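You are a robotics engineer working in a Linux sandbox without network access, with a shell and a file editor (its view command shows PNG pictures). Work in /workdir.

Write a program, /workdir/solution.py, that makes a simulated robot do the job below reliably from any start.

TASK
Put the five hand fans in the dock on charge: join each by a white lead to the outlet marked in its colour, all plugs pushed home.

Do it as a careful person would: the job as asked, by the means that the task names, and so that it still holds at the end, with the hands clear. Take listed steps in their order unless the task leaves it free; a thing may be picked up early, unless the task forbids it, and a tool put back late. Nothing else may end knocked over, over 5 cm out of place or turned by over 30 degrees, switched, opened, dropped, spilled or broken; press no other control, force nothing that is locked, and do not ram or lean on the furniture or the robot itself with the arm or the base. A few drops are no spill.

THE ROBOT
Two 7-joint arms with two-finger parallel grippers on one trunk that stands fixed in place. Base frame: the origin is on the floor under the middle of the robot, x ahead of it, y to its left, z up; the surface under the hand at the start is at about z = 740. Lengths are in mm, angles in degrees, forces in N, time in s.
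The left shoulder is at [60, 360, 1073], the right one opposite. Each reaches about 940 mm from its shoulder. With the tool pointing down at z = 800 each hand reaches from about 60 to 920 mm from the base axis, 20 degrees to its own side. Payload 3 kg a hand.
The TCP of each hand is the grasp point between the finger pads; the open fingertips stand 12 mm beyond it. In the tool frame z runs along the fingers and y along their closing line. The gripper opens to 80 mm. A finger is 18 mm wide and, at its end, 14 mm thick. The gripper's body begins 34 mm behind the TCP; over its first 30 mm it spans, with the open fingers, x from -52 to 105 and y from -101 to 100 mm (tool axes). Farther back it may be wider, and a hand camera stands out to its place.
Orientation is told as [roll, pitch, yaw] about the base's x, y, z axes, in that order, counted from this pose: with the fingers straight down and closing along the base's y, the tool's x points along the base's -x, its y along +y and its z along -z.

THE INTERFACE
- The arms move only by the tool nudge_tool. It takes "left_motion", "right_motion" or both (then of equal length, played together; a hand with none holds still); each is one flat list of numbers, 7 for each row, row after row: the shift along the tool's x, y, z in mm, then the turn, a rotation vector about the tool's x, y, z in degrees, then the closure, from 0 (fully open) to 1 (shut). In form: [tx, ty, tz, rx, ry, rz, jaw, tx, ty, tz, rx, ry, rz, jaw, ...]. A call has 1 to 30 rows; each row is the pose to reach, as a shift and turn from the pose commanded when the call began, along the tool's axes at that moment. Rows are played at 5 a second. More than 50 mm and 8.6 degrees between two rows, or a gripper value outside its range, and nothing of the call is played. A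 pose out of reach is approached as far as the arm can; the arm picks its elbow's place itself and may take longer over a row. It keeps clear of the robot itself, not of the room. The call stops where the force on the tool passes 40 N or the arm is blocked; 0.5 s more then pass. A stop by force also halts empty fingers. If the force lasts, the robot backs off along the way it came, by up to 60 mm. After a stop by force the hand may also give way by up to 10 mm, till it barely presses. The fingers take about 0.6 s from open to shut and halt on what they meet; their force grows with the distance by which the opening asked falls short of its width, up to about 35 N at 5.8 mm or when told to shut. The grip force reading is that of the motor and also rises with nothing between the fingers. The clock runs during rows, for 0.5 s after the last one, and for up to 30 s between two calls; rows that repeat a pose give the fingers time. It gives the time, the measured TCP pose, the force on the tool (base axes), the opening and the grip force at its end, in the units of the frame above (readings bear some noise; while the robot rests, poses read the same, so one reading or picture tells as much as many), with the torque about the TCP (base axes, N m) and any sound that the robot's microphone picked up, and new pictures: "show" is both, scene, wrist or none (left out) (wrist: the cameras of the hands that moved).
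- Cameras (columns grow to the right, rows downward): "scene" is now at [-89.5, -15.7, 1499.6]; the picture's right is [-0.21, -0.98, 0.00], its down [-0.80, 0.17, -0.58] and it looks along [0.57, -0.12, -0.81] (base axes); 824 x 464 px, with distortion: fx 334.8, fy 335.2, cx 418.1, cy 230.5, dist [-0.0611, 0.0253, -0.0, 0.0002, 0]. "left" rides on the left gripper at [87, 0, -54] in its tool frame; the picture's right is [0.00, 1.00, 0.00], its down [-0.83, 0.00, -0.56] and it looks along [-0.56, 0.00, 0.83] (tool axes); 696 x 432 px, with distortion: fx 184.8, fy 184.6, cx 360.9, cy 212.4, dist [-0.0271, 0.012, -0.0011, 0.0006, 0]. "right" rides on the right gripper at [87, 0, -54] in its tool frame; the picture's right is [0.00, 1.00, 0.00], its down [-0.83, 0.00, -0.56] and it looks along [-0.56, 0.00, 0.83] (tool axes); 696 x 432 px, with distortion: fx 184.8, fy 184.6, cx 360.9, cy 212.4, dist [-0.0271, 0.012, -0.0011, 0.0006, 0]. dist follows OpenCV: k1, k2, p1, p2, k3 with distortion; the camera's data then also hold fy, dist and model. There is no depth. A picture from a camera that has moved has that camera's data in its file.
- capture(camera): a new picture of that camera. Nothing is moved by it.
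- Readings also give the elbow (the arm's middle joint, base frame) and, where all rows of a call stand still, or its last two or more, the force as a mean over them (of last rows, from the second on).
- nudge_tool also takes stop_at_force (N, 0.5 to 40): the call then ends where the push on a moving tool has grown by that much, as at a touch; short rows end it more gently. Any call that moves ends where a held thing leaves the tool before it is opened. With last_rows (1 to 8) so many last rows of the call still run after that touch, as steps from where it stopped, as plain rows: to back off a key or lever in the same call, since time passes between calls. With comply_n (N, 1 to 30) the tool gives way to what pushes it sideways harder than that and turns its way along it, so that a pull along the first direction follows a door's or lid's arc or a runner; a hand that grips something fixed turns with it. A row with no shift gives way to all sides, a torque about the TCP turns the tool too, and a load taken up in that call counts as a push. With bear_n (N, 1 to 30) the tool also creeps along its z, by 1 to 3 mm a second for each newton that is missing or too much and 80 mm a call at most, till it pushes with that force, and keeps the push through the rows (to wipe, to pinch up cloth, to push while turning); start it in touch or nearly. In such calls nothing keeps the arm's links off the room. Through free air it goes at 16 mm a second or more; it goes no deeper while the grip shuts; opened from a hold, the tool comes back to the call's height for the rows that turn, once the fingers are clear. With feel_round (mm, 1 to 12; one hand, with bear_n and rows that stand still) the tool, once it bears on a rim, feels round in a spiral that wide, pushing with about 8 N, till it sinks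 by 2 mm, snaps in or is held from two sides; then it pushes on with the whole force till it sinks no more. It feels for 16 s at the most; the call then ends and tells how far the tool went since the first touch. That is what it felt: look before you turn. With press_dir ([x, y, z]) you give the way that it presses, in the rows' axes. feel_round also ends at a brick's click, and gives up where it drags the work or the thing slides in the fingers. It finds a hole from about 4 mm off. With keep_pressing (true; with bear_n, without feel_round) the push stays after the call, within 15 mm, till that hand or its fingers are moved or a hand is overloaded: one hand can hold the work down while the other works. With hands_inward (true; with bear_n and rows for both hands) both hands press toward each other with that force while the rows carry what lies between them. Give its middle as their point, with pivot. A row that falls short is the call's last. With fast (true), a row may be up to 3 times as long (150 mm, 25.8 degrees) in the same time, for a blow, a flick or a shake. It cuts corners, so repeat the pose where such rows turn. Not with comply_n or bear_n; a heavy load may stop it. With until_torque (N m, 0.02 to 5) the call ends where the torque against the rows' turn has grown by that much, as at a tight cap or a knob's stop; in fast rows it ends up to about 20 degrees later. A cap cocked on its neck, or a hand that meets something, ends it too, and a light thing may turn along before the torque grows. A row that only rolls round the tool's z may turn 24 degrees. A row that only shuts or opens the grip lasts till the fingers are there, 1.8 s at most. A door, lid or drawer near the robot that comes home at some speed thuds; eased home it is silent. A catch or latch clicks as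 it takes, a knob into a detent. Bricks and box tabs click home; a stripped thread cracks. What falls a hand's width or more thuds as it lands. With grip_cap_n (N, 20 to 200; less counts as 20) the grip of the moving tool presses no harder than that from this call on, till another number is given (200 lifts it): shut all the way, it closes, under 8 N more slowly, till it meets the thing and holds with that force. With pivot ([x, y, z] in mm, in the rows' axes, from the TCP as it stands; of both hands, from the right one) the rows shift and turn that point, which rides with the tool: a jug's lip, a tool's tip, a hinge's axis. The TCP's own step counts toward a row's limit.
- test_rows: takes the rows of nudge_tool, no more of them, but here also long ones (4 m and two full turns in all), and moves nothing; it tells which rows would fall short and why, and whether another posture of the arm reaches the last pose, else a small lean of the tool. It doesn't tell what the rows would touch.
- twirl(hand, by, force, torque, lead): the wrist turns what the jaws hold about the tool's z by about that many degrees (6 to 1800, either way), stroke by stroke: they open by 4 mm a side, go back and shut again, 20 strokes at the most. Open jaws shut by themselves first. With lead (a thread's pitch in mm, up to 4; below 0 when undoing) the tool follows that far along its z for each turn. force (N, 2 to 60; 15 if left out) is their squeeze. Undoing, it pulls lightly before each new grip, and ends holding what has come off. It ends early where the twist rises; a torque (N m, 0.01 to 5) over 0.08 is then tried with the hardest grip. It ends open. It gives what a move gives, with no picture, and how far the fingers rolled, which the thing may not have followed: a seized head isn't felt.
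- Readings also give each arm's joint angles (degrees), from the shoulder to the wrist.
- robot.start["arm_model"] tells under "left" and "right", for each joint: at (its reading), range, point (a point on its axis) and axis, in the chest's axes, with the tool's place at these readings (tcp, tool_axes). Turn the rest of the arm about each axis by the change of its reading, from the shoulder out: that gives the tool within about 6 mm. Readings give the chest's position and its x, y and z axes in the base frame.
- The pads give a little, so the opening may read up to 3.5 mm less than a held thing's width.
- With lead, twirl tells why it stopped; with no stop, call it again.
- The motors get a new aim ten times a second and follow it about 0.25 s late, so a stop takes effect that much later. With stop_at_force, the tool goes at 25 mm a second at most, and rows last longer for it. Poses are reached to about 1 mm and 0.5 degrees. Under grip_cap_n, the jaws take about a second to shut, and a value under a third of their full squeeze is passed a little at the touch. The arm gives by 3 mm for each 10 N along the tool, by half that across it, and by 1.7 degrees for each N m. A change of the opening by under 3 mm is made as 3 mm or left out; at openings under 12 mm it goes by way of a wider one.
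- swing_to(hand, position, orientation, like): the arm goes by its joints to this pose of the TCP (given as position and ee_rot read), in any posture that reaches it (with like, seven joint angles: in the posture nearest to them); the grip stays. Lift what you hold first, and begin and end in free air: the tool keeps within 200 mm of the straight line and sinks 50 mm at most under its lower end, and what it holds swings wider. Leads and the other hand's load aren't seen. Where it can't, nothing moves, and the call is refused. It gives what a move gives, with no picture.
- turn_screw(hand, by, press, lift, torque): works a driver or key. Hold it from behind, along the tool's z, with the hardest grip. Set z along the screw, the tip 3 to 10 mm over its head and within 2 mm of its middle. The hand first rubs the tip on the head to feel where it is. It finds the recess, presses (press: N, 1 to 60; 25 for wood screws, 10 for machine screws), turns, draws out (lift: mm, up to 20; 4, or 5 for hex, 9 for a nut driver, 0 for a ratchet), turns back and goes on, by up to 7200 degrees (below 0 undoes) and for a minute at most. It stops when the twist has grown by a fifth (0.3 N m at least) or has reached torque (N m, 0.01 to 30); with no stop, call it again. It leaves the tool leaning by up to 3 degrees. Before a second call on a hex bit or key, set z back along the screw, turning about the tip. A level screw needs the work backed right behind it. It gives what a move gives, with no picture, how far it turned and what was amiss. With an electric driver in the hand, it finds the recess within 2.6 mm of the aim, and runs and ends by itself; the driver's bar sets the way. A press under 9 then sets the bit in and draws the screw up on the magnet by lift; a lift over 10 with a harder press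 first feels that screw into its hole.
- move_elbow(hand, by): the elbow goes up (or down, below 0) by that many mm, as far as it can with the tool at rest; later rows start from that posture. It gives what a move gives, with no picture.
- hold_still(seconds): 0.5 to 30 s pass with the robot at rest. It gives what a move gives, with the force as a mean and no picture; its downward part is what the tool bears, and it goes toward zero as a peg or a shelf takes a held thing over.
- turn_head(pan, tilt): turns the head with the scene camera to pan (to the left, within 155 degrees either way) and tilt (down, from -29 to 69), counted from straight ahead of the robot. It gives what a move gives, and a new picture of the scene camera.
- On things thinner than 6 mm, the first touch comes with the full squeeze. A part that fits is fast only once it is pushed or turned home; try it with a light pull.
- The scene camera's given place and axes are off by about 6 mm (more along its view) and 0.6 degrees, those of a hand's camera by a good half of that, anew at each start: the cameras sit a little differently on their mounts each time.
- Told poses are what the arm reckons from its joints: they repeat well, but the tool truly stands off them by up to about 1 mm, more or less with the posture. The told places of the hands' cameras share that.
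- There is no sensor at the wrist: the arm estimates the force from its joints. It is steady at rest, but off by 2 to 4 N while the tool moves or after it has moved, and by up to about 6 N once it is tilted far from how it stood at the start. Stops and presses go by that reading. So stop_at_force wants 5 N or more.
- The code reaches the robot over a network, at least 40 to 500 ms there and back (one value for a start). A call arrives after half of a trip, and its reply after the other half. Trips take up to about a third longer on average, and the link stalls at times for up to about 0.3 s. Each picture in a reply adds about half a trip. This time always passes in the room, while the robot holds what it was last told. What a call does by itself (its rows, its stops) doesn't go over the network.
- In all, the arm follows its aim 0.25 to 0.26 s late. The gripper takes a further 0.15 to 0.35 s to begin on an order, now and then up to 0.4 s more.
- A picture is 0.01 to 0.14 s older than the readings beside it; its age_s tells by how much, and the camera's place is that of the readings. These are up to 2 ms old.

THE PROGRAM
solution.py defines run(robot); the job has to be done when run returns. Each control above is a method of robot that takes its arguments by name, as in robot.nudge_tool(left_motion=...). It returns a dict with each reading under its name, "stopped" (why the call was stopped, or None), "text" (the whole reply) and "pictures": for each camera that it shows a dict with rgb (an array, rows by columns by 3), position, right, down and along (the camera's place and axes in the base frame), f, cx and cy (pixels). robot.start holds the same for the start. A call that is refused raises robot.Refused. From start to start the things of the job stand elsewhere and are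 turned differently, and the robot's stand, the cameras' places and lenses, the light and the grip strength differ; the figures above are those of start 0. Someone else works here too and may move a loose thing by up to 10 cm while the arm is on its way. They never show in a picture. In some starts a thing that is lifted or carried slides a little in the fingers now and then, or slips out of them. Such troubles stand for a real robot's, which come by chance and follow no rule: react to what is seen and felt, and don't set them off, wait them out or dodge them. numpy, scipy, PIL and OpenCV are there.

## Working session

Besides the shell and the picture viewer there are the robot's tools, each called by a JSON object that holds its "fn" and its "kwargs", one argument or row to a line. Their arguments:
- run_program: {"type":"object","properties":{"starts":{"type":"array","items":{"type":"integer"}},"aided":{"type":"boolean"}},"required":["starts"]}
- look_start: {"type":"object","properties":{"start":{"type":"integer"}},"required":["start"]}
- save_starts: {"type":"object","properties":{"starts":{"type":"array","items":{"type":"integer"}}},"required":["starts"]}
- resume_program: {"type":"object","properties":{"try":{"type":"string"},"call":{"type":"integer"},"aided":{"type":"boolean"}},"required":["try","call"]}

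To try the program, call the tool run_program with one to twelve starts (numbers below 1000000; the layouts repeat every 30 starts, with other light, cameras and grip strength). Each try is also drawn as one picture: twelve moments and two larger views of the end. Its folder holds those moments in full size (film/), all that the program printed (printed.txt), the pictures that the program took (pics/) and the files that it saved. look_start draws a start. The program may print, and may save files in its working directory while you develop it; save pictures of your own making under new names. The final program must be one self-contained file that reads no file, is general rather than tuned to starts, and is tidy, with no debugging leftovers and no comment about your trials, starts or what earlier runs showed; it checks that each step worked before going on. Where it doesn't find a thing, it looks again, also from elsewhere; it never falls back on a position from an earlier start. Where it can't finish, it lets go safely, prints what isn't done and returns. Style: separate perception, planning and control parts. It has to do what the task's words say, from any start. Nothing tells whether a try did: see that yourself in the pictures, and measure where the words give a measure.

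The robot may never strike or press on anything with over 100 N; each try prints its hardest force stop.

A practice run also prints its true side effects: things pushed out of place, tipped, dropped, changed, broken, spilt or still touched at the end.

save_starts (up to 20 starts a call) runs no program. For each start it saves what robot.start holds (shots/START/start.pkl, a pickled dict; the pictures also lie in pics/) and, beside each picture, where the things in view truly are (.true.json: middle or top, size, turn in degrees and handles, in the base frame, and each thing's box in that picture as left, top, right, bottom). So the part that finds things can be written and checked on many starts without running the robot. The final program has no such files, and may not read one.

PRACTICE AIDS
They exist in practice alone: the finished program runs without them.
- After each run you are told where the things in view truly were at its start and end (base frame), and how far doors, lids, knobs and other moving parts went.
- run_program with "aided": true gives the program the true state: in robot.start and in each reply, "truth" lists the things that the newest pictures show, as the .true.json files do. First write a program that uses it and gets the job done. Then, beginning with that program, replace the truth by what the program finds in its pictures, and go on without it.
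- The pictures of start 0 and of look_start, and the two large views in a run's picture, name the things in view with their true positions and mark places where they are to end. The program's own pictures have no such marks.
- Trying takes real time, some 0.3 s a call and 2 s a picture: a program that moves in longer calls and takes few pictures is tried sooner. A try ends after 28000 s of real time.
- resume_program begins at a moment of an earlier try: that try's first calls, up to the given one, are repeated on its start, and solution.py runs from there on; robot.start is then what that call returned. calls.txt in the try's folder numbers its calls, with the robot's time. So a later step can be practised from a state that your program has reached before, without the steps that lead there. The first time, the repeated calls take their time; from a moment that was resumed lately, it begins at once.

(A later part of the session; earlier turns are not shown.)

```bash
cd /workdir; ls; wc -l src/*.py
```

```text
a1.py
a2.py
build.py
cal16.pkl
d1.py
d10.py
d11.py
d12.py
d13.py
d14.py
d15.py
d2.py
d3.py
d4.py
d5.py
d6.py
d7.py
d8.py
d9.py
dbg.py
dev.py
ed.py
exp1.py
lib0.py
lib1.py
log.txt
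mont.py
pics
runs
shots
sol_dev.py
solution.py
src
src_023
start0
t_cal.py
t_cord.py
t_dock.py
t_fin.py
t_geo.py
t_id.py
t_plug.py
t_sur.py
tile.py
v
vv.py
  148 src/a_base.py
   82 src/b_view.py
  165 src/c_dock.py
  195 src/d_plug.py
  244 src/e_table.py
   63 src/e_trail.py
  311 src/f_plan.py
  133 src/g_ctl.py
  534 src/h_job.py
 1875 total
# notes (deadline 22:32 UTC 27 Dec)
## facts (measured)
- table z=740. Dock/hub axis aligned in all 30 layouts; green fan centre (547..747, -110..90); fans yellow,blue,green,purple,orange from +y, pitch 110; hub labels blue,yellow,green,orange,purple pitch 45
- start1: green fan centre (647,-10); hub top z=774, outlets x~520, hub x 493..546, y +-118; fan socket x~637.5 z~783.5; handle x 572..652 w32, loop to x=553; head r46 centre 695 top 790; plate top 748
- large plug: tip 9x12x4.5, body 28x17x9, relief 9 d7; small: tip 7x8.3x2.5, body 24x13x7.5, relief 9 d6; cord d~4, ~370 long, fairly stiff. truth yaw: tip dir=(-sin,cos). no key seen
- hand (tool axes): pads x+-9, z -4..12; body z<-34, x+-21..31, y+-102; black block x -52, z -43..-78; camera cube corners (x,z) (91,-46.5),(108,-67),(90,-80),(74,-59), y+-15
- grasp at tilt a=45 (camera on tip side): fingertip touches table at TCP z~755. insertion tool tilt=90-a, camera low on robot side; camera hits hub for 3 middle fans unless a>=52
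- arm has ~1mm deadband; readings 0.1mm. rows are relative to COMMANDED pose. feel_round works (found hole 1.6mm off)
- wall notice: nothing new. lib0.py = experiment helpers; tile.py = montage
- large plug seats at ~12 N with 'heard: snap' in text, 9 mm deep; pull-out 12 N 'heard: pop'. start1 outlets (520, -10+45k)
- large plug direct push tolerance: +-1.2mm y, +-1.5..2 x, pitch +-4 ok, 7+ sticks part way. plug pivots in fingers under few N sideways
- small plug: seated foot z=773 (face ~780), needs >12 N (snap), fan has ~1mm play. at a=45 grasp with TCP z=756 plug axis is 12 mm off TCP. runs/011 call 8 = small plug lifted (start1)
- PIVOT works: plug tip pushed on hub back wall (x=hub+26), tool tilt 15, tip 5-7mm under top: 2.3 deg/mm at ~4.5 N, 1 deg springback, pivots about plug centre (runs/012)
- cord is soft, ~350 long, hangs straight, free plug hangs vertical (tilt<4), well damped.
## mid-air two-handed grasp TRIED AND DROPPED (block pushes cord, plug swings, low contrast)
## PLAN (single arm per plug, lead by lead, small plug first)
 calibrate wrist cams on hub labels/rims (multi view); survey from above; pair plugs by orientation-lifted Dijkstra + memory;
 tilted grasp a=45 if collision-free else RELAY (vertical grasp, lay in clear spot, regrasp); topple on-edge plugs with finger sweep; pivot on hub wall for 3 middle fans (a>=57);
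 measure in hand; insert (direct, then feel_round, wiggle), 'snap' = ok, push on to ~20 N; watch 'pop'. Middle lead first (hand body hits hub plugs). lib1.py = two-arm motion helper (Two, ori)
```

```bash
cd /workdir; cat src/a_base.py src/b_view.py src/c_dock.py
```

```text
"""Put five hand fans on charge: join each to the outlet of its colour with a white lead.

Parts: shapes of things, perception, planning, control, and the job itself.
Lengths are in mm, angles in degrees, forces in N; points are in the base frame.
"""
import copy
import itertools
import re
from dataclasses import dataclass, replace
from functools import cached_property, lru_cache

import cv2
import numpy as np
from scipy import ndimage, sparse
from scipy.linalg import block_diag
from scipy.optimize import least_squares, linear_sum_assignment
from scipy.sparse.csgraph import dijkstra
from scipy.spatial.transform import Rotation


# ============================================================================
# Geometry and the shapes of things
# ============================================================================

UP = np.array([0.0, 0.0, 1.0])
SIDE = {"left": 1, "right": -1}
TOOL_DOWN = np.diag([-1.0, 1.0, -1.0])
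CAMERA_IN_TOOL = np.array([87.0, 0.0, -54.0])
CAMERA_DOWN_TILT = -34.0     # tool tilt at which the wrist camera looks straight down
FULL_OPENING = 80.0

# The dock's frame: origin on top of the hub at its middle outlet, x toward the fans, y along the rows.
ROW = np.arange(2, -3, -1)
OUTLET_PITCH, FAN_PITCH = 45.0, 110.0
HUB_HEIGHT, PLATE_HEIGHT = 34.0, 8.0
LABEL_X, LABEL_SIZE = -21.0, (13.0, 33.0)
RIM_SIZE = (6.2, 13.6)
SOCKET_X, SOCKET_Z, SOCKET_SIZE = 117.0, 6.5, (3.3, 9.0)
# Boxes round the hub, the plate, and each fan's loop, handle, cradle and head.
DOCK_BOXES = [((-29, -120, -HUB_HEIGHT), (28, 120, 1)), ((26, -296, -HUB_HEIGHT), (240, 296, PLATE_HEIGHT - HUB_HEIGHT))]
DOCK_BOXES += [((x0, k * FAN_PITCH - half, -HUB_HEIGHT), (x1, k * FAN_PITCH + half, top)) for k in ROW
               for x0, x1, half, top in ((29, 52, 17, 4), (50, 130, 18, 9), (54, 81, 27, -7), (127, 226, 52, 17))]
CORD_LENGTH, CORD_RADIUS = 350.0, 2.0


def rounded_bar(start, end, width, thickness, radius):
    angles = np.radians(np.arange(15, 360, 30))
    y = np.sign(np.cos(angles)) * (width / 2 - radius) + 1.03 * radius * np.cos(angles)
    z = np.sign(np.sin(angles)) * (thickness / 2 - radius) + 1.03 * radius * np.sin(angles)
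    return np.array([(x, a, b) for x in (start, end) for a, b in zip(y, z)])


@dataclass(frozen=True)
class PlugShape:
    """Length, width and thickness of the metal tip and of the body; length and width of the cord's sleeve."""
    name: str
    tip: tuple
    body: tuple
    sleeve: tuple

    @property
    def length(self):
        return self.tip[0] + self.body[0] + self.sleeve[0]

    @cached_property
    def parts(self):
        """Corners of tip, body and sleeve in the plug's frame: x toward the tip, y across its width."""
        front = self.length / 2
        neck, back = front - self.tip[0], self.sleeve[0] - front
        return [rounded_bar(neck, front, *self.tip[1:], 0.6), rounded_bar(back, neck, *self.body[1:], 1.8),
                rounded_bar(-front, back, self.sleeve[1], self.sleeve[1], self.sleeve[1] / 2)]


LARGE = PlugShape("large", (9.0, 12.0, 4.5), (28.0, 17.0, 9.0), (9.0, 7.0))
SMALL = PlugShape("small", (7.0, 8.3, 2.5), (24.0, 13.0, 7.5), (9.0, 6.0))


def vec(*values):
    return np.array(values, float)


def unit(v):
    return np.asarray(v, float) / np.linalg.norm(v)


def turn(*rotvec):
    return Rotation.from_rotvec(rotvec, degrees=True).as_matrix()


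def rotvec_of(matrix):
    return Rotation.from_matrix(matrix).as_rotvec(degrees=True)


def wrap(angle):
    return (angle + 180.0) % 360.0 - 180.0


def heading(v):
    return np.degrees(np.arctan2(v[1], v[0]))


def direction(angle):
    return vec(np.cos(np.radians(angle)), np.sin(np.radians(angle)), 0.0)


def box_corners(low, high):
    return np.array(list(itertools.product(*zip(low, high))), float)


def tool_axes(yaw=0.0, tilt=0.0, roll=0.0):
    """Fingers down, then swung forward by tilt (the camera's side goes low), sideways by roll, and turned by yaw."""
    return Rotation.from_euler("yxz", (-tilt, roll, yaw), degrees=True).as_matrix() @ TOOL_DOWN


@dataclass
class Pose:
    p: np.ndarray
    R: np.ndarray

    def apply(self, points):
        return self.p + np.asarray(points, float) @ self.R.T

    def local(self, points):
        return (np.asarray(points, float) - self.p) @ self.R

    def __matmul__(self, other):
        return Pose(self.apply(other.p), self.R @ other.R)

    def inverse(self):
        return Pose(-self.p @ self.R, self.R.T)

    def shifted(self, shift):
        return Pose(self.p + shift, self.R)

    def nudged(self, change):
        """Shifted by change[:3] along, and turned by change[3:] about, its own axes."""
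        return Pose(self.apply(change[:3]), self.R @ turn(*change[3:]))


def finger_hulls(opening):
    """Convex pieces of both fingers, in tool axes."""
    sections = [(12, 9, 0, 14), (-4, 9, 0, 15), (-16, 11, 4, 27), (-34, 13, 6, 34)]
    hulls = []
    for side in (1, -1):
        rings = [[(sx * x, side * (opening / 2 + y), z) for sx in (1, -1) for y in (inner, outer)]
                 for z, x, inner, outer in sections]
        hulls += [np.array(a + b, float) for a, b in zip(rings, rings[1:])]
    return hulls


# ============================================================================
# Perception: pictures
# ============================================================================

class View:
    """A picture with its camera's pose (axes right, down, along) and the state of the hand that took it."""

    def __init__(self, picture, mount=np.zeros(6), tool=None, opening=None):
        self.rgb = picture["rgb"].astype(np.float32)
        self.whiteness = cv2.GaussianBlur(np.log(self.rgb.min(2) + 30), (0, 0), 0.5)
        u, _, vt = np.linalg.svd(np.column_stack([picture["right"], picture["down"], picture["along"]]))
        self.told = Pose(np.array(picture["position"], float), u @ vt)
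        self.camera = self.told.nudged(mount)
        self.focal = vec(picture["f"], picture.get("fy", picture["f"]))
        self.centre = vec(picture["cx"], picture["cy"])
        self.dist = np.array(picture.get("dist", np.zeros(5)), float)
        self.tool, self.opening = tool, opening
        self.clear = np.ones(self.rgb.shape[:2], np.float32)
        self.clear[[0, 1, -2, -1]] = self.clear[:, [0, 1, -2, -1]] = 0
        if tool is not None:
            self._mask_hand()

    @cached_property
    def white_level(self):
        return np.percentile(self.whiteness[self.clear > 0], 99.5)

    def _mask_hand(self):
        hidden = np.zeros(self.clear.shape, np.uint8)
        for hull in finger_hulls(self.opening):
            cv2.fillConvexPoly(hidden, cv2.convexHull(self.project(self.tool.apply(hull)).astype(np.int32)), 1)
        rim = self.project(self.tool.apply([(24, y, -34) for y in np.linspace(-102, 102, 15)]))
        hidden[int(rim[:, 1].min()):] = 1
        self.clear[cv2.dilate(hidden, np.ones((9, 9), np.uint8)) > 0] = 0

    def without(self, boxes):
        """This view with what these boxes (each as its eight corners) cover marked as hidden."""
        view = copy.copy(self)
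        view.clear = self.clear.copy()
        for corners in boxes:
            rim = (corners[:, None, None] + (corners - corners[:, None])[:, :, None]
                   * np.linspace(0, 1, 12)[:, None]).reshape(-1, 3)
            rim = rim[self.camera.local(rim)[:, 2] > 0.25 * np.linalg.norm(rim - self.camera.p, axis=1)]
            if len(rim) > 2:
                cv2.fillConvexPoly(view.clear, cv2.convexHull(self.project(rim).astype(np.int32)), 0)
        return view

    def project(self, points, camera=None):
        local = (camera or self.camera).local(points)
        depth = np.maximum(local[..., 2], 1e-3)
        x, y = np.clip(local[..., 0] / depth, -3, 3), np.clip(local[..., 1] / depth, -3, 3)
        k1, k2, p1, p2, k3 = self.dist
        r2 = x * x + y * y
        k = 1 + r2 * (k1 + r2 * (k2 + r2 * k3))
        return self.centre + self.focal * np.stack([x * k + 2 * p1 * x * y + p2 * (r2 + 2 * x * x),
                                                    y * k + 2 * p2 * x * y + p1 * (r2 + 2 * y * y)], -1)

    def sample(self, points, image=None, smooth=cv2.INTER_LINEAR):
        """The picture's (or another image's) values where these points appear."""
        pixels = self.project(points).astype(np.float32)
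        grid = pixels if pixels.ndim == 3 else pixels.reshape(1, -1, 2)
        values = cv2.remap(self.rgb if image is None else image, grid, None, smooth)
        return values if pixels.ndim == 3 else values[0]

    def sees(self, points):
        return self.sample(points, self.clear) > 0.99


def plane_grid(frame, xs, ys, z=0.0):
    """Points of a frame's plane z, as an image with x along the rows and y along the columns."""
    x, y = np.meshgrid(xs, ys, indexing="ij")
    return frame.apply(np.stack([x, y, np.full(x.shape, z)], -1))


def peak(score):
    """Place of a map's maximum, to a fraction of a cell, or None if it lies on the border."""
    i, j = np.unravel_index(np.argmax(score), score.shape)
    if not (0 < i < score.shape[0] - 1 and 0 < j < score.shape[1] - 1):
        return None
    shift = lambda a, b, c: 0.5 * (a - c) / min(a - 2 * b + c, -1e-9)
    return vec(i + shift(*score[i - 1:i + 2, j]), j + shift(*score[i, j - 1:j + 2]))


# ============================================================================
# Perception: the dock
# ============================================================================

@dataclass
class Dock:
    frame: Pose
    outlets: np.ndarray = None      # the holes' mouths, in the order of ROW
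    sockets: np.ndarray = None
    outlet_of_fan: list = None

    @property
    def table(self):
        return self.frame.p[2] - HUB_HEIGHT

    @property
    def yaw(self):
        return heading(self.frame.R[:, 0])


def row_points(x, pitch, z=0.0):
    return np.array([(x, k * pitch, z) for k in ROW])


def locate_dock(view, table):
    """The dock's rough frame from afar and a score: a dark hub with five labels, five fans on a light plate."""
    step, margin = 3.0, 100
    xs, ys = np.arange(0, 1150, step), np.arange(-750, 750, step)
    base = Pose(vec(0, 0, table + HUB_HEIGHT), np.eye(3))
    shades = np.log(view.rgb + 20)
    layers = {z: view.sample(plane_grid(base, xs, ys, z), shades) for z in (0.0, SOCKET_Z, PLATE_HEIGHT - HUB_HEIGHT)}
    best = (-np.inf, None)
    for yaw in range(-45, 46, 3):
        def look(x, ys_, z=0.0):
            cells = np.rint(np.array([(x, y, 0) for y in ys_]) @ turn(0, 0, yaw).T / step).astype(int) + margin
            return np.array([layers[z][i:i + len(xs) - 2 * margin, j:j + len(ys) - 2 * margin] for i, j, _ in cells])
        between = ROW[1:] + 0.5
        plate = look(85, between * FAN_PITCH, PLATE_HEIGHT - HUB_HEIGHT)
        handles = look(100, ROW * FAN_PITCH, SOCKET_Z)
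        light = plate.min(axis=(0, 3))
        hub = look(3, between * OUTLET_PITCH).mean(axis=(0, 3))
        labels = np.sort(look(LABEL_X, ROW * OUTLET_PITCH).mean(3), axis=0)[:2].mean(0)
        gaps = look(LABEL_X, between * OUTLET_PITCH).mean(axis=(0, 3))
        colourful = np.ptp(handles - plate.mean(0), axis=3).mean(0)
        score = np.minimum(light - hub, 1.0) + 2 * (labels - gaps) + 3 * colourful
        i, j = np.unravel_index(np.argmax(score), score.shape)
        if score[i, j] > best[0]:
            best = (score[i, j], Pose(vec(xs[i + margin], ys[j + margin], base.p[2]), turn(0, 0, yaw)))
    return best[1], best[0]


def locate_labels(view, rough):
    """The dock's frame from one close picture of the hub's row of labels, and their least colour contrast."""
    xs, ys = np.arange(-70.0, 36.0), np.arange(-160.0, 161.0)
    best = (-np.inf, rough)
    for yaw in np.arange(-7.0, 7.5):
        frame = rough.nudged(vec(0, 0, 0, 0, 0, yaw))
        patch = view.sample(plane_grid(frame, xs, ys))
        inner = cv2.blur(patch, (33, 13))
        around = (cv2.blur(patch, (43, 21)) * 43 * 21 - inner * 33 * 13) / (43 * 21 - 33 * 13)
        contrast = np.linalg.norm(inner - around, axis=2)
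        row = np.array([contrast[:, 110 + int(k * OUTLET_PITCH):211 + int(k * OUTLET_PITCH)] for k in ROW])
        score = row.mean(0) + row.min(0)
        i, j = np.unravel_index(np.argmax(score), score.shape)
        if score[i, j] > best[0]:
            best = (score[i, j], frame.nudged(vec(xs[i] - LABEL_X, ys[110 + j], 0, 0, 0, 0)))
    return best[1], best[0] / 2


def match_outline(view, frame, centre, size, kind, reach):
    """Where a level rectangle near centre appears: (pixel, contrast), or None.

    kind is "patch" (a colour of its own), "slot" (darker than around) or "rim" (a light line)."""
    step, width = 0.25, 0.7
    half = [np.arange(-n, n + 1) * step for n in np.ceil((vec(*size) / 2 + 3 * width) / step)]
    x, y = np.meshgrid(np.abs(half[0]) - size[0] / 2, np.abs(half[1]) - size[1] / 2, indexing="ij")
    d = np.maximum(x, y) / width
    kernel = ((1 - d * d) if kind == "rim" else d) * np.exp(-d * d / 2)
    kernel = np.where(kernel > 0, kernel / kernel[kernel > 0].sum(), -kernel / kernel[kernel < 0].sum())
    n = int(reach / step)
    spans = [np.arange(-(len(h) // 2) - n, len(h) // 2 + n + 1) * step for h in half]
    grid = plane_grid(frame, centre[0] + spans[0], centre[1] + spans[1], centre[2])
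    if not view.sees(grid[::4, ::4]).all():
        return None
    response = cv2.filter2D(view.sample(grid, smooth=cv2.INTER_CUBIC), -1, kernel.astype(np.float32))
    response = response[len(half[0]) // 2:, len(half[1]) // 2:][:2 * n + 1, :2 * n + 1]
    score = np.linalg.norm(response, axis=2) if kind == "patch" else response.mean(2)
    cell = peak(score)
    if cell is None or score.max() < 10:
        return None
    return view.project(frame.apply(centre + np.append((cell - n) * step, 0))), float(score.max())


def find_middle(view, frame, xs, half_width):
    """The y, in this frame, about which the picture of a strip of its plane is most nearly its own mirror image."""
    step, reach = 0.25, 12
    n = int(half_width / step)
    patch = view.sample(plane_grid(frame, np.arange(*xs, 0.5), np.arange(-n - reach, n + reach + 1) * step))
    misfit = []
    for k in range(2 * reach + 1):
        slope = np.gradient(cv2.GaussianBlur(patch[:, k:k + 2 * n + 1], (0, 0), 1.5), axis=1)
        misfit.append((slope * slope[:, ::-1]).sum())
    return (np.argmin(misfit) - reach) * step


def calibrate(views, rough):
    """Fit the camera's mount and the dock together to several pictures of one wrist camera.

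    Returns (mount, dock), or None where the pictures don't agree on one."""
    marks = [(LABEL_SIZE, "patch")] * 5 + [(RIM_SIZE, "rim")] * 5 + [(SOCKET_SIZE, "slot")] * 5
    nominal = np.vstack([row_points(LABEL_X, OUTLET_PITCH), row_points(0, OUTLET_PITCH, 0.3),
                         row_points(SOCKET_X, FAN_PITCH, SOCKET_Z)])
    spread = np.concatenate([[2.5, 2.5, 7, 0.25, 0.25, 0.25], [20, 20, 1.5, 3], [0.5, 0.8, 0.4] * 5,
                             [0.3] * 3 * len(views)])

    def unpack(x):
        points = nominal.copy()
        points[10:] += x[10:25].reshape(5, 3)
        cameras = [v.told.nudged(x[:6]).shifted(d) for v, d in zip(views, x[25:].reshape(-1, 3))]
        return rough.nudged(vec(*x[6:9], 0, 0, x[9])), points, cameras

    def misfit(x, found):
        frame, points, cameras = unpack(x)
        pixels = [v.project(frame.apply(points), camera) for v, camera in zip(views, cameras)]
        return np.concatenate([(pixels[i][k] - pixel) / 0.15 for i, k, pixel in found] + [x / spread])

    x = np.zeros(len(spread))
    for n_views, n_marks, reach in ((1, 5, 12), (len(views), 5, 9), (len(views), 5, 5), (len(views), 15, 3),
                                    (len(views), 15, 2.5)):
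        frame, points, cameras = unpack(x)
        found = []
        for i, view in enumerate(views[:n_views]):
            view.camera = cameras[i]
            for k in range(n_marks):
                steep = unit(view.camera.p - frame.apply(points[k]))[2] > 0.4
                match = steep and match_outline(view, frame, points[k], *marks[k], reach + 2 * (k >= 10))
                if match:
                    found.append((i, k, match[0]))
        if len(found) < 3:
            return None
        fit = least_squares(misfit, x, args=(found,), loss="soft_l1", x_scale=spread, max_nfev=40)
        x = fit.x
    errors = np.linalg.norm(fit.fun[:2 * len(found)].reshape(-1, 2), axis=1) * 0.15
    if (errors < 0.5).sum() < 7 * len(views):
        return None
    frame, points, cameras = unpack(x)
    for view, camera in zip(views, cameras):
        view.camera = camera
    return x[:6], Dock(frame, frame.apply(points[5:10]), frame.apply(points[10:]), match_colours(views, frame))


def match_colours(views, frame):
    """For each fan, the outlet whose label has its hue."""
    def hues(centres, half_size):
        result = []
        for centre in centres:
            points = frame.apply(centre + box_corners(-half_size, half_size))
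            colour = np.median(np.vstack([v.sample(points)[v.sees(points)] for v in views]), axis=0)
            result.append(unit(np.log(colour + 10) - np.log(colour + 10).mean()))
        return np.array(result)
    fans = hues(row_points(90, FAN_PITCH, SOCKET_Z), vec(10, 6, 0))
    labels = hues(row_points(LABEL_X, OUTLET_PITCH), vec(2, 8, 0))
    return list(linear_sum_assignment(-fans @ labels.T)[1])
```

```bash
cd /workdir; cat src/d_plug.py src/e_table.py src/e_trail.py
```

```text
# ============================================================================
# Perception: plugs
# ============================================================================

@dataclass(eq=False)
class Plug:
    shape: PlugShape
    pose: Pose
    score: float = 0.0

    @property
    def axis(self):
        return self.pose.R[:, 0]

    @property
    def roll(self):
        """0 when it lies flat, 90 when it stands on its edge."""
        return np.degrees(np.arctan2(abs(self.pose.R[2, 1]), abs(self.pose.R[2, 2])))

    @property
    def pitch(self):
        return np.degrees(np.arcsin(self.axis[2]))

    @property
    def lowest(self):
        return self.pose.apply(np.vstack(self.shape.parts))[:, 2].min()

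    @property
    def tail(self):
        return self.pose.p - self.axis * self.shape.length / 2

    def spine(self, n=9):
        return self.pose.p + np.outer(np.linspace(-0.5, 0.5, n) * self.shape.length, self.axis)


SHADED_SHARE = 0.45   # of the body's lower half, which is too dark to count


def silhouette(view, shape, pose):
    """Points of the plug's outline in this picture (plug frame), their outward normals there, and their parts."""
    parts, toward = np.array(shape.parts), unit(pose.local(view.camera.p))
    if abs(toward[2]) > 0.5:        # the metal's flanks mirror the surroundings; only its broad face is light
        parts[0, :, 2] = np.sign(toward[2]) * shape.tip[2] / 2
    parts[1] -= SHADED_SHARE * np.outer(np.minimum(parts[1, :, 1:] @ pose.R[2, 1:], 0), pose.R[2] * (0, 1, 1))
    pixels = view.project(pose.apply(parts))
    rings = [cv2.convexHull(p.astype(np.float32), returnPoints=False)[:, 0] for p in pixels]
    borders = []
    for p, ring in zip(pixels, rings):
        edges = np.roll(p[ring], -1, 0) - p[ring]
        lengths = np.linalg.norm(edges, axis=1) + 1e-9
        borders.append((p[ring], edges[:, ::-1] * (1, -1) / lengths[:, None], lengths))
    result = []
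    for part, (ring, (corners, normals, lengths)) in enumerate(zip(rings, borders)):
        ends = np.cumsum(lengths)
        along = (np.arange(24) + 0.5) * ends[-1] / 24 if part != 1 else (np.arange(56) + 0.5) * ends[-1] / 56
        edge = np.searchsorted(ends, along)
        share = ((ends[edge] - along) / lengths[edge])[:, None]
        a, b = ring[edge], np.roll(ring, -1)[edge]
        points = parts[part][a] * share + parts[part][b] * (1 - share)
        places = pixels[part][a] * share + pixels[part][b] * (1 - share)
        keep = points[:, 0] > 0.5 - shape.length / 2
        for other, (corners_, normals_, _) in enumerate(borders):
            if other != part:
                keep &= (places @ normals_.T - (corners_ * normals_).sum(1)).max(1) > 0.7
        result.append((points[keep], normals[edge][keep], np.full(keep.sum(), part)))
    return [np.concatenate(column) for column in zip(*result)]


def find_edges(view, pixels, normals, reach, either_way=False):
    """Along each normal, the offset of the step from light to dark, and its height."""
    steps = np.arange(-reach - 1, reach + 1.01, 0.5)
    grid = (pixels[:, None] + normals[:, None] * steps[:, None]).astype(np.float32)
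    profile = cv2.remap(view.whiteness, grid, None, cv2.INTER_LINEAR)
    visible = cv2.remap(view.clear, grid[:, len(steps) // 2, None], None, cv2.INTER_LINEAR)[:, 0] > 0.99
    drop = profile[:, :-4] - profile[:, 4:]
    drop = np.abs(drop) if either_way else drop
    steps = steps[2:-2]
    i = np.clip(np.argmax(drop * np.exp(-0.5 * (steps / reach) ** 2), axis=1), 1, len(steps) - 2)
    a, b, c = (drop[np.arange(len(i)), i + k] for k in (-1, 0, 1))
    return steps[i] + np.clip(0.25 * (a - c) / np.minimum(a - 2 * b + c, -1e-6), -0.5, 0.5), b, visible


EDGE_BIAS = 0.35     # pixels by which blur makes a white thing look larger


def fit_plug(views, shape, pose, prior, reaches=(4, 3, 2, 2, 1.5), either_way=False):
    """Move a plug till its outline lies on the edges in all pictures; prior(pose) gives further residuals.

    Each picture may be off by about a pixel against the others."""
    probes, count = np.eye(6) * 0.1, len(views)
    slips, score = np.zeros((count, 2)), 0.0
    damping = np.diag([0.1, 0.1, 0.1, 0.002, 0.005, 0.005] + [0.0] * 2 * count)
    for reach in reaches:
        moved = [pose] + [pose.nudged(d) for d in probes]
        rest = np.array([prior(m) for m in moved])
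        rows = [block_diag((rest[1:] - rest[0]).T / 0.1, np.eye(2 * count) / 0.6)]
        wanted, marks = [-rest[0], -slips.ravel() / 0.6], []
        for view, slip, own in zip(views, slips, np.eye(count)):
            points, normals, parts = silhouette(view, shape, pose)
            pixels = view.project(np.array([m.apply(points) for m in moved])) + slip
            offset, height, visible = find_edges(view, pixels[0], normals, reach, either_way)
            offset -= EDGE_BIAS
            quality = np.clip(height / (0.25 if either_way else 0.6), 0, 1) * visible
            weight = quality * np.where(parts == 1, 1.0, 0.6) / np.sqrt(1 + (offset / (0.35 * reach)) ** 2) / 1.2
            slopes = np.hstack([((pixels[1:] - pixels[0]) * normals).sum(2).T / 0.1, np.kron(own, normals)])
            rows.append(slopes * weight[:, None])
            wanted.append(offset * weight)
            marks.append(np.column_stack([quality * np.exp(-0.5 * (offset / 0.7) ** 2), parts])[visible])
        marks = np.vstack(marks)
        if len(marks) < 25:
            return Plug(shape, pose, 0.0)
        score = sum(share * marks[marks[:, 1] == part, 0].sum() / max((marks[:, 1] == part).sum(), 3)
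                    for part, share in enumerate((0.2, 0.6, 0.2)))
        a, b = np.vstack(rows), np.concatenate(wanted)
        change = np.linalg.solve(a.T @ a + damping, a.T @ b)
        pose, slips = pose.nudged(change[:6]), slips + change[6:].reshape(-1, 2)
    return Plug(shape, pose, score)


def rate_filling(views, plug):
    """Lower a plug's score by the share of its body that doesn't look light."""
    (length, width, thickness), start = plug.shape.body, plug.shape.sleeve[0] - plug.shape.length / 2
    inside = plug.pose.apply([(start + x, y * (width / 2 - 2.5), z * (thickness / 2 - 2.5))
                              for x in np.linspace(3, length - 3, 6) for y in (-1, 0, 1) for z in (-1, 1)])
    around = plug.pose.p + 24 * np.array([direction(a) for a in range(0, 360, 15)])
    light = []
    for view in views:
        levels = view.sample(inside, view.whiteness)[view.sees(inside)]
        if len(levels):
            ground = np.percentile(view.sample(around, view.whiteness), 25)
            light.append(levels > 0.5 * (ground + np.percentile(levels, 75)))
    plug.score *= np.concatenate(light).mean() ** 2 if light else 0.0
    return plug


def keeping_level(start, firmness=1.0):
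    """Prior for a plug that may slide and swing about the vertical, but keeps its height and its lean."""
    return lambda pose: firmness * np.append((pose.p[2] - start.p[2]) / 0.15, (pose.R[2] - start.R[2]) / 0.005)


def lying(shape, place, yaw, height, on_edge=False):
    return Pose(vec(place[0], place[1], height + shape.body[1 if on_edge else 2] / 2),
                turn(0, 0, yaw) @ turn(90 * on_edge, 0, 0))


def best_views(views, place, count=3):
    """The pictures that show this place best: near, from above, and not hidden by the hand."""
    around = place + box_corners((-14, -14, 0), (14, 14, 0))
    def cost(view):
        ray = view.camera.p - place
        return np.linalg.norm(ray) ** 2 / max(ray[2], 1.0) + 400 * (1 - view.sees(around).mean())
    ranked = sorted((v for v in views if v.sees(around).any()), key=cost)
    return [v for v in ranked[:count] if cost(v) < 2.2 * cost(ranked[0])]


def refit(views, plug, reaches, firmness=1.0):
    return rate_filling(views, fit_plug(views, plug.shape, plug.pose, keeping_level(plug.pose, firmness), reaches))


def best_of(plugs):
    return max(plugs, key=lambda plug: plug.score)


def identify_plug(views, place, yaw, height):
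    """The plug that best explains the pictures near this place, pointing along yaw or against it.

    It is taken to rest level at this height, flat or on edge, unless another pose fits clearly better."""
    views = best_views(views, vec(place[0], place[1], height))
    if not views:
        return None
    tries = [refit(views, Plug(shape, lying(shape, place, yaw + flip, height + 0.5, on_edge)), (4, 3, 2))
             for shape in (LARGE, SMALL) for flip in (0, 180) for on_edge in (False, True)]
    merit = lambda plug: plug.score - 0.08 * (plug.roll > 45)
    tries.sort(key=merit, reverse=True)
    level = refit(views, tries[0], (1.5, 1.5))
    if level.score < 0.75:
        level = max((refit(views, Plug(t.shape, t.pose.shifted(turn(0, 0, yaw) @ shift)), (2, 1.5, 1.5))
                     for t in tries[:3] for shift in ((0, 0, 0), (4, 0, 0), (-4, 0, 0), (0, 2.5, 0), (0, -2.5, 0))),
                    key=merit)
    if level.score > 0.75 or len(views) < 2:
        return level
    free = best_of(refit(views, t, (4, 3, 2, 2, 1.5), 0.03) for t in tries[:2] + [level])
    return free if free.score > level.score + 0.13 else level


def plug_in_fingers(view, expected):
    """The held plug as the hand's own camera shows it, near the pose that is expected."""
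    def prior(pose):
        offset = expected.pose.local(pose.p)
        return np.concatenate([offset / (20, 1.5, 0.4), rotvec_of(expected.pose.R.T @ pose.R) / (0.5, 1.5, 4)])
    tries = [fit_plug([view], expected.shape, expected.pose.nudged(vec(shift, 0, 0, 0, 0, 0)), prior,
                      (3, 2, 1.5, 1.5), either_way=True) for shift in (0, -3, 3, -6, 6, -9, 9)]
    return max(tries, key=lambda plug: plug.score - 0.005 * np.linalg.norm(plug.pose.p - expected.pose.p))


# ============================================================================
# Perception: the leads on the table
# ============================================================================

STEPS = np.array([(3, 0), (3, 1), (2, 1), (2, 2), (1, 2), (1, 3)])
STEPS = np.vstack([STEPS @ np.linalg.matrix_power([[0, 1], [-1, 0]], k) for k in range(4)])
STEP_ANGLES = np.degrees(np.arctan2(STEPS[:, 1], STEPS[:, 0]))


def oriented(profile, angle, radius):
    """A filter kernel from a profile(along, across), in cells."""
    x, y = np.mgrid[-radius:radius + 1, -radius:radius + 1]
    c, s, _ = direction(angle)
    return profile(c * x + s * y, c * y - s * x).astype(np.float32)


def cord_profile(along, across):
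    kernel = (1 - (across / 1.3) ** 2) * np.exp(-0.5 * (across / 1.3) ** 2 - 0.5 * (along / 2.0) ** 2)
    return np.where(kernel > 0, kernel / kernel[kernel > 0].sum(), -kernel / kernel[kernel < 0].sum())


def plug_profile(along, across):
    body = (abs(along) < 6.5) & (abs(across) < 2.3)
    flanks = (abs(along) < 9) & (abs(across) > 5.5) & (abs(across) < 7.5)
    beyond = (abs(along) > 11.5) & (abs(along) < 14) & (abs(across) > 1.5) & (abs(across) < 5)
    return body / body.sum() - 0.35 * flanks / flanks.sum() - 0.35 * beyond / beyond.sum()


class Survey:
    """What some pictures from above show on the table: white cells, the run of cords, and the plugs."""
    CELL = 2.0
    WELL_SEEN = 450.0       # the cost (distance times slant) up to which a view is trusted to show every plug
    XS, YS = np.arange(-280.0, 300.0, CELL), np.arange(-640.0, 640.0, CELL)

    def __init__(self, views, dock, boxes=DOCK_BOXES):
        self.dock, self.boxes, self.pictures = dock, boxes, views
        self.views = [view.without([dock.frame.apply(box_corners(*box)) for box in boxes]) for view in views]
        grid = plane_grid(dock.frame, self.XS, self.YS, CORD_RADIUS + 1 - HUB_HEIGHT)
        self.cost = np.full(grid.shape[:2], np.inf)
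        self.white = np.zeros(grid.shape[:2], np.float32)
        self.colour = np.zeros(grid.shape, np.float32)
        self.ridge = np.zeros((len(STEPS) // 2,) + grid.shape[:2], np.float32)
        seeds = []
        for view in self.views:
            seeds += self._add(view, grid)
        self.known = np.isfinite(self.cost)
        self.plugs = self._identify(seeds)

    def _add(self, view, grid):
        ray = view.camera.p - grid
        slant = np.linalg.norm(ray, axis=2) / ray[..., 2]
        valid = view.sees(grid) & (slant < 2.2)
        level = np.where(valid, view.sample(grid, view.whiteness), 9).astype(np.float32)
        ground = cv2.morphologyEx(level, cv2.MORPH_OPEN, np.ones((21, 21), np.uint8))
        white = np.clip((level - ground - 0.25) / 0.5, 0, 1) * valid
        inside = cv2.distanceTransform(valid.astype(np.uint8), cv2.DIST_L2, 3)
        cost = np.where(valid, slant ** 2 * ray[..., 2] + 60 * np.maximum(5 - inside, 0), np.inf)
        better = cost < self.cost
        self.cost[better], self.white[better] = cost[better], white[better]
        self.colour[better] = view.sample(grid)[better]
        for k, ridge in enumerate(self.ridge):
            ridge[better] = cv2.filter2D(white, -1, oriented(cord_profile, STEP_ANGLES[k], 5))[better]
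        angles = np.arange(0, 180, 15)
        match = np.array([cv2.filter2D(white, -1, oriented(plug_profile, a, 15)) for a in angles])
        top = match.max(0)
        cells = np.argwhere((top > 0.62) & (top == ndimage.maximum_filter(top, 9)))
        return [(cost[i, j], i, j, angles[np.argmax(match[:, i, j])]) for i, j in cells]

    def _identify(self, seeds):
        found, tried = [], []
        for cost, i, j, angle in sorted(seeds):
            place = self.place((i, j))
            settled = any(p.score > 0.6 and np.linalg.norm(p.spine(7)[1:-1] - place, axis=1).min() < 11 for p in found)
            poor = cost > min(1.6 * self.cost[i, j], self.WELL_SEEN + 150)
            if settled or poor or any(np.linalg.norm(place - t) < 3 for t in tried):
                continue
            tried.append(place)
            plug = identify_plug(self.views, place, self.dock.yaw + angle, self.dock.table)
            if plug and plug.score > 0.38:
                found.append(plug)
        plugs = []
        for plug in sorted(found, key=lambda p: -p.score):
            if all(np.linalg.norm(plug.spine(7)[2:-2, None] - p.spine(7)[1:-1], axis=2).min() > 7 for p in plugs):
                plugs.append(plug)
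        return plugs

    def place(self, cells):
        cells = np.asarray(cells)
        return self.dock.frame.apply(np.stack([self.XS[cells[..., 0]], self.YS[cells[..., 1]],
                                               np.full(cells.shape[:-1], CORD_RADIUS - HUB_HEIGHT)], -1))

    def cell(self, points):
        local = self.dock.frame.local(points)
        return tuple(np.clip(np.rint((local[..., k] - axis[0]) / self.CELL), 0, len(axis) - 1).astype(int)
                     for k, axis in enumerate((self.XS, self.YS)))

    def shows_well(self, point):
        return self.cost[self.cell(point)] < self.WELL_SEEN

    def front_edge(self):
        """The table's near edge, as x in the dock's frame: the first marked change of colour toward the robot."""
        shades = np.log(self.colour + 20)
        bare = self.known & (self.white < 0.1)
        rows = [i for i, x in enumerate(self.XS) if x < -90 and bare[i].sum() > 60]
        profile = np.array([np.median(shades[i][bare[i]], axis=0) for i in rows])
        change = np.linalg.norm(profile[4:] - profile[:-4], axis=1)
        marked = (change > 0.35 * change.max()) & (change == ndimage.maximum_filter(change, 9))
        return self.XS[rows[2 + np.flatnonzero(marked)[-1]]]

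    @cached_property
    def _network(self):
        """A graph of (cell, heading) in which steps along a cord are cheap and bends and gaps are dear."""
        passable = cv2.dilate((self.white > 0.4).astype(np.uint8), np.ones((5, 5), np.uint8))
        passable[:4] = passable[-4:] = passable[:, :4] = passable[:, -4:] = 0
        cells = np.argwhere(passable)
        number = np.full(passable.shape, -1)
        number[tuple(cells.T)] = np.arange(len(cells))
        sources, targets, costs, n = [], [], [], len(STEPS)
        for k, step in enumerate(STEPS):
            start = np.flatnonzero(number[tuple((cells + step).T)] >= 0)
            trail = [tuple((cells[start] + np.rint(step * share).astype(int)).T) for share in (0.5, 1.0)]
            lack = np.mean([1 - np.clip(self.ridge[k % (n // 2)][t] / 0.6, 0, 1) for t in trail], axis=0)
            gap = np.mean([1 - self.white[t] for t in trail], axis=0)
            cost = np.linalg.norm(step) * self.CELL * (0.1 + lack ** 2 + 4 * gap ** 2)
            for bend in range(-2, 3):
                sources.append(start * n + (k + bend) % n)
                targets.append(number[trail[1]] * n + k)
                costs.append(cost + 0.8 * bend ** 2 + 0.5 * (abs(bend) > 1))
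        graph = sparse.csr_matrix((np.concatenate(costs), (np.concatenate(sources), np.concatenate(targets))),
                                  shape=(len(cells) * n,) * 2)
        return cells, graph

    def _nodes(self, plug, sign):
        cells, _ = self._network
        near = np.flatnonzero(np.linalg.norm((self.place(cells) - plug.tail)[:, :2], axis=1) < 3.5)
        ways = np.flatnonzero(abs(wrap(STEP_ANGLES + self.dock.yaw - heading(sign * plug.axis))) < 25)
        return (near[:, None] * len(STEPS) + ways).ravel()

    def trace(self, plug, others):
        """For each other plug, (doubt, points) of the best run of cord from this plug to it."""
        cells, graph = self._network
        sources = self._nodes(plug, -1)
        runs = [(np.inf, None)] * len(others)
        if len(sources):
            cost, before, _ = dijkstra(graph, indices=sources, min_only=True, return_predecessors=True, limit=400)
            for k, other in enumerate(others):
                ends = self._nodes(other, 1)
                if len(ends) and np.isfinite(cost[ends].min()):
                    path = [ends[np.argmin(cost[ends])]]
                    while before[path[-1]] >= 0:
                        path.append(before[path[-1]])
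                    points = self.place(cells[np.array(path[::-1]) // len(STEPS)])
                    length = np.linalg.norm(np.diff(points, axis=0), axis=1).sum()
                    runs[k] = (cost[path[0]] - 0.1 * length + 0.5 * abs(length - CORD_LENGTH), points)
        return runs


def plug_at(view, plug):
    """A plug as one close picture shows it where it was seen before, or None if it isn't there."""
    seen = best_of(refit([view], Plug(plug.shape, plug.pose.shifted(shift * plug.axis)), (4, 3, 2, 1.5))
                   for shift in (0, -3, 3))
    if seen.score > 0.5 and apart(seen, plug) < 6:
        return seen
    return plug if rate_filling([view], Plug(plug.shape, plug.pose, 1.0)).score > 0.55 else None


def plug_near(view, plug, dock):
    """A plug that may have slid and swung a little since it was laid down flat, or None."""
    found = [refit([view], Plug(plug.shape, plug.pose.shifted(shift * plug.axis)), (4, 3, 2, 1.5))
             for shift in (0, -4, 4, -8, 8)]
    if best_of(found).score < 0.7:
        found += [other for other in Survey([view], dock).plugs if other.shape is plug.shape and apart(other, plug) < 35]
    return best_of(found) if best_of(found).score > 0.35 else None


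@dataclass(eq=False)
class Lead:
    """A lead's plugs, as far as they lie on the table, and the run of its cord where it could be followed."""
    small: Plug = None
    large: Plug = None
    cord: np.ndarray = None
    doubt: float = 0.0
    socket: np.ndarray = None       # where its small plug is home, once it is

    def plug(self, shape):
        return self.small if shape is SMALL else self.large

    @property
    def plugs(self):
        return [plug for plug in (self.small, self.large) if plug]

    @property
    def middle(self):
        if self.cord is not None:
            return self.cord.mean(0)
        return np.mean([plug.tail - 60 * plug.axis for plug in self.plugs], axis=0)


def apart(a, b, limit=np.inf):
    """How unlike two plugs lie."""
    if not (a and b):
        return limit
    return min(np.linalg.norm(a.pose.p - b.pose.p) + 0.2 * abs(wrap(heading(a.axis) - heading(b.axis))), limit)


def unlike(a, b):
    return apart(a.small, b.small, 100) + apart(a.large, b.large, 100)


def pair_plugs(survey, earlier):
    """Group the plugs into leads: by the run of the cords, by lying side by side, and by the earlier grouping.

    Plugs that were seen earlier and lie where this survey shows little are kept."""
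    plugs = survey.plugs + [old for lead in earlier for old in lead.plugs if not survey.shows_well(old.pose.p)
                            and all(np.linalg.norm(old.pose.p - p.pose.p) > 16 for p in survey.plugs)]
    smalls, larges = ([p for p in plugs if p.shape is shape] for shape in (SMALL, LARGE))
    starts = [Lead(small) for small in smalls] + [Lead(socket=old.socket) for old in earlier if old.socket is not None]
    runs = [survey.trace(small, larges) for small in smalls]
    cost = np.full((len(starts) + len(larges),) * 2, 60.0)
    cost[len(starts):, len(larges):] = 0
    for (i, start), (j, large) in itertools.product(enumerate(starts), enumerate(larges)):
        if start.small:
            beside = start.small.pose.local(large.pose.p)
            hints = [0.3 * unlike(Lead(start.small, large), old) for old in earlier]
            hints.append(5 + 2 * np.hypot(beside[0], abs(beside[1]) - 38)
                         + 60 * np.linalg.norm(start.small.axis - large.axis))
            cost[i, j] = 0.7 * min(runs[i][j][0], 130) + min(60, *hints) + 40 * (1.5 - start.small.score - large.score)
        else:
            cost[i, j] = 30 + 100 * max(0.75 - large.score, 0) + 200 * (
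                np.linalg.norm(large.tail - start.socket) > CORD_LENGTH + 40)
            for old in earlier:
                mine = old.socket is start.socket
                cost[i, j] += 0.2 * apart(large, old.large, 200) if mine else 60 * (apart(large, old.large) < 10)
    leads = []
    for i, j in zip(*linear_sum_assignment(cost)):
        lead = starts[i] if i < len(starts) else Lead()
        lead.large, lead.doubt = larges[j] if j < len(larges) else None, cost[i, j]
        if lead.small and lead.large and runs[i][j][0] < 100:
            lead.cord = runs[i][j][1]
        if lead.socket is not None or sum(plug.score for plug in lead.plugs) > 0.58:
            leads.append(lead)
    return leads


# ============================================================================
# Perception: a cord in space
# ============================================================================

CORD_STEP = 5.0
BENDS = np.array([(0, 0, 0)] + [size * direction(a) for size, count in ((0.14, 6), (0.34, 9))
                                for a in np.arange(count) * 360 / count])[:, :2]


def inside_boxes(points, boxes, margin=0.0):
    low, high = np.array(boxes, float).transpose(1, 0, 2)
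    return ((points[..., None, :] > low - margin) & (points[..., None, :] < high + margin)).all(-1).any(-1)


def cord_evidence(views, points, ways):
    """How clearly the pictures show a white cord through these points along these ways, from 0 to 1."""
    total, weights = np.zeros(len(points)), np.full(len(points), 0.25)
    for view in views:
        pixels = view.project(points)
        along = view.project(points + ways) - pixels
        distance = np.linalg.norm(points - view.camera.p, axis=1)
        across = along[:, ::-1] * (1, -1) / (np.linalg.norm(along, axis=1)[:, None] + 1e-9)
        across *= (1.6 + CORD_RADIUS * view.focal[0] / np.maximum(view.camera.local(points)[:, 2], 40))[:, None]
        grid = (pixels + across * vec(0, -1, 1, -0.45, 0.45)[:, None, None]).astype(np.float32)
        middle, left, right, *flanks = cv2.remap(view.whiteness, grid, None, cv2.INTER_LINEAR)
        lighter = np.clip((middle - np.maximum(left, right)) / 0.3, 0, 1)
        borders = [np.clip(np.maximum(abs(flank - beside), middle - beside) / 0.2, 0, 1)
                   for flank, beside in zip(flanks, (left, right))]
        pale = np.clip((middle - view.white_level + 1.05) / 0.35, 0, 1)
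        weight = cv2.remap(view.clear, grid[:1], None, cv2.INTER_NEAREST)[0] * np.minimum(220 / distance, 1) ** 3
        total += weight * pale * (0.2 + 0.35 * lighter + 0.45 * borders[0] * borders[1])
        weights += weight
    return total / weights


def follow_cord(views, dock, edge, start, way, length):
    """The run of the cord that leaves this point this way, by a beam search through all the pictures.

    Returns its points and the evidence for each."""
    points, ways, merit, trail = start[None], way[None], np.zeros(1), []
    for _ in range(int(length / CORD_STEP)):
        side = np.cross(ways, np.where(abs(ways[:, 2:]) < 0.8, UP, UP[::-1]))
        side /= np.linalg.norm(side, axis=1)[:, None]
        ways = (ways[:, None] + BENDS @ np.stack([side, np.cross(ways, side)], 1)).reshape(-1, 3)
        ways /= np.linalg.norm(ways, axis=1)[:, None]
        parents, bends = np.divmod(np.arange(len(ways)), len(BENDS))
        points = points[parents] + CORD_STEP * ways
        local, evidence = dock.frame.local(points), cord_evidence(views, points, ways)
        solid = inside_boxes(local, DOCK_BOXES[:2], -2) | (local[:, 2] < 0.5 - HUB_HEIGHT) & (local[:, 0] > edge)
        merit = merit[parents] + evidence - 1.5 * (BENDS[bends] ** 2).sum(1) - solid
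        order = np.argsort(-merit)[:3000]
        cells = np.rint(np.hstack([points[order] / 1.5, ways[order] / 0.3])).astype(np.int64) @ 1009 ** np.arange(6)
        keep = order[np.sort(np.unique(cells, return_index=True)[1])[:450]]
        points, ways, merit = points[keep], ways[keep], merit[keep]
        trail.append((parents[keep], points, evidence[keep]))
    index, run = 0, []
    for parents, points, evidence in reversed(trail):
        run.append((*points[index], evidence[index]))
        index = parents[index]
    run = np.array(run[::-1])
    return run[:, :3], run[:, 3]
```

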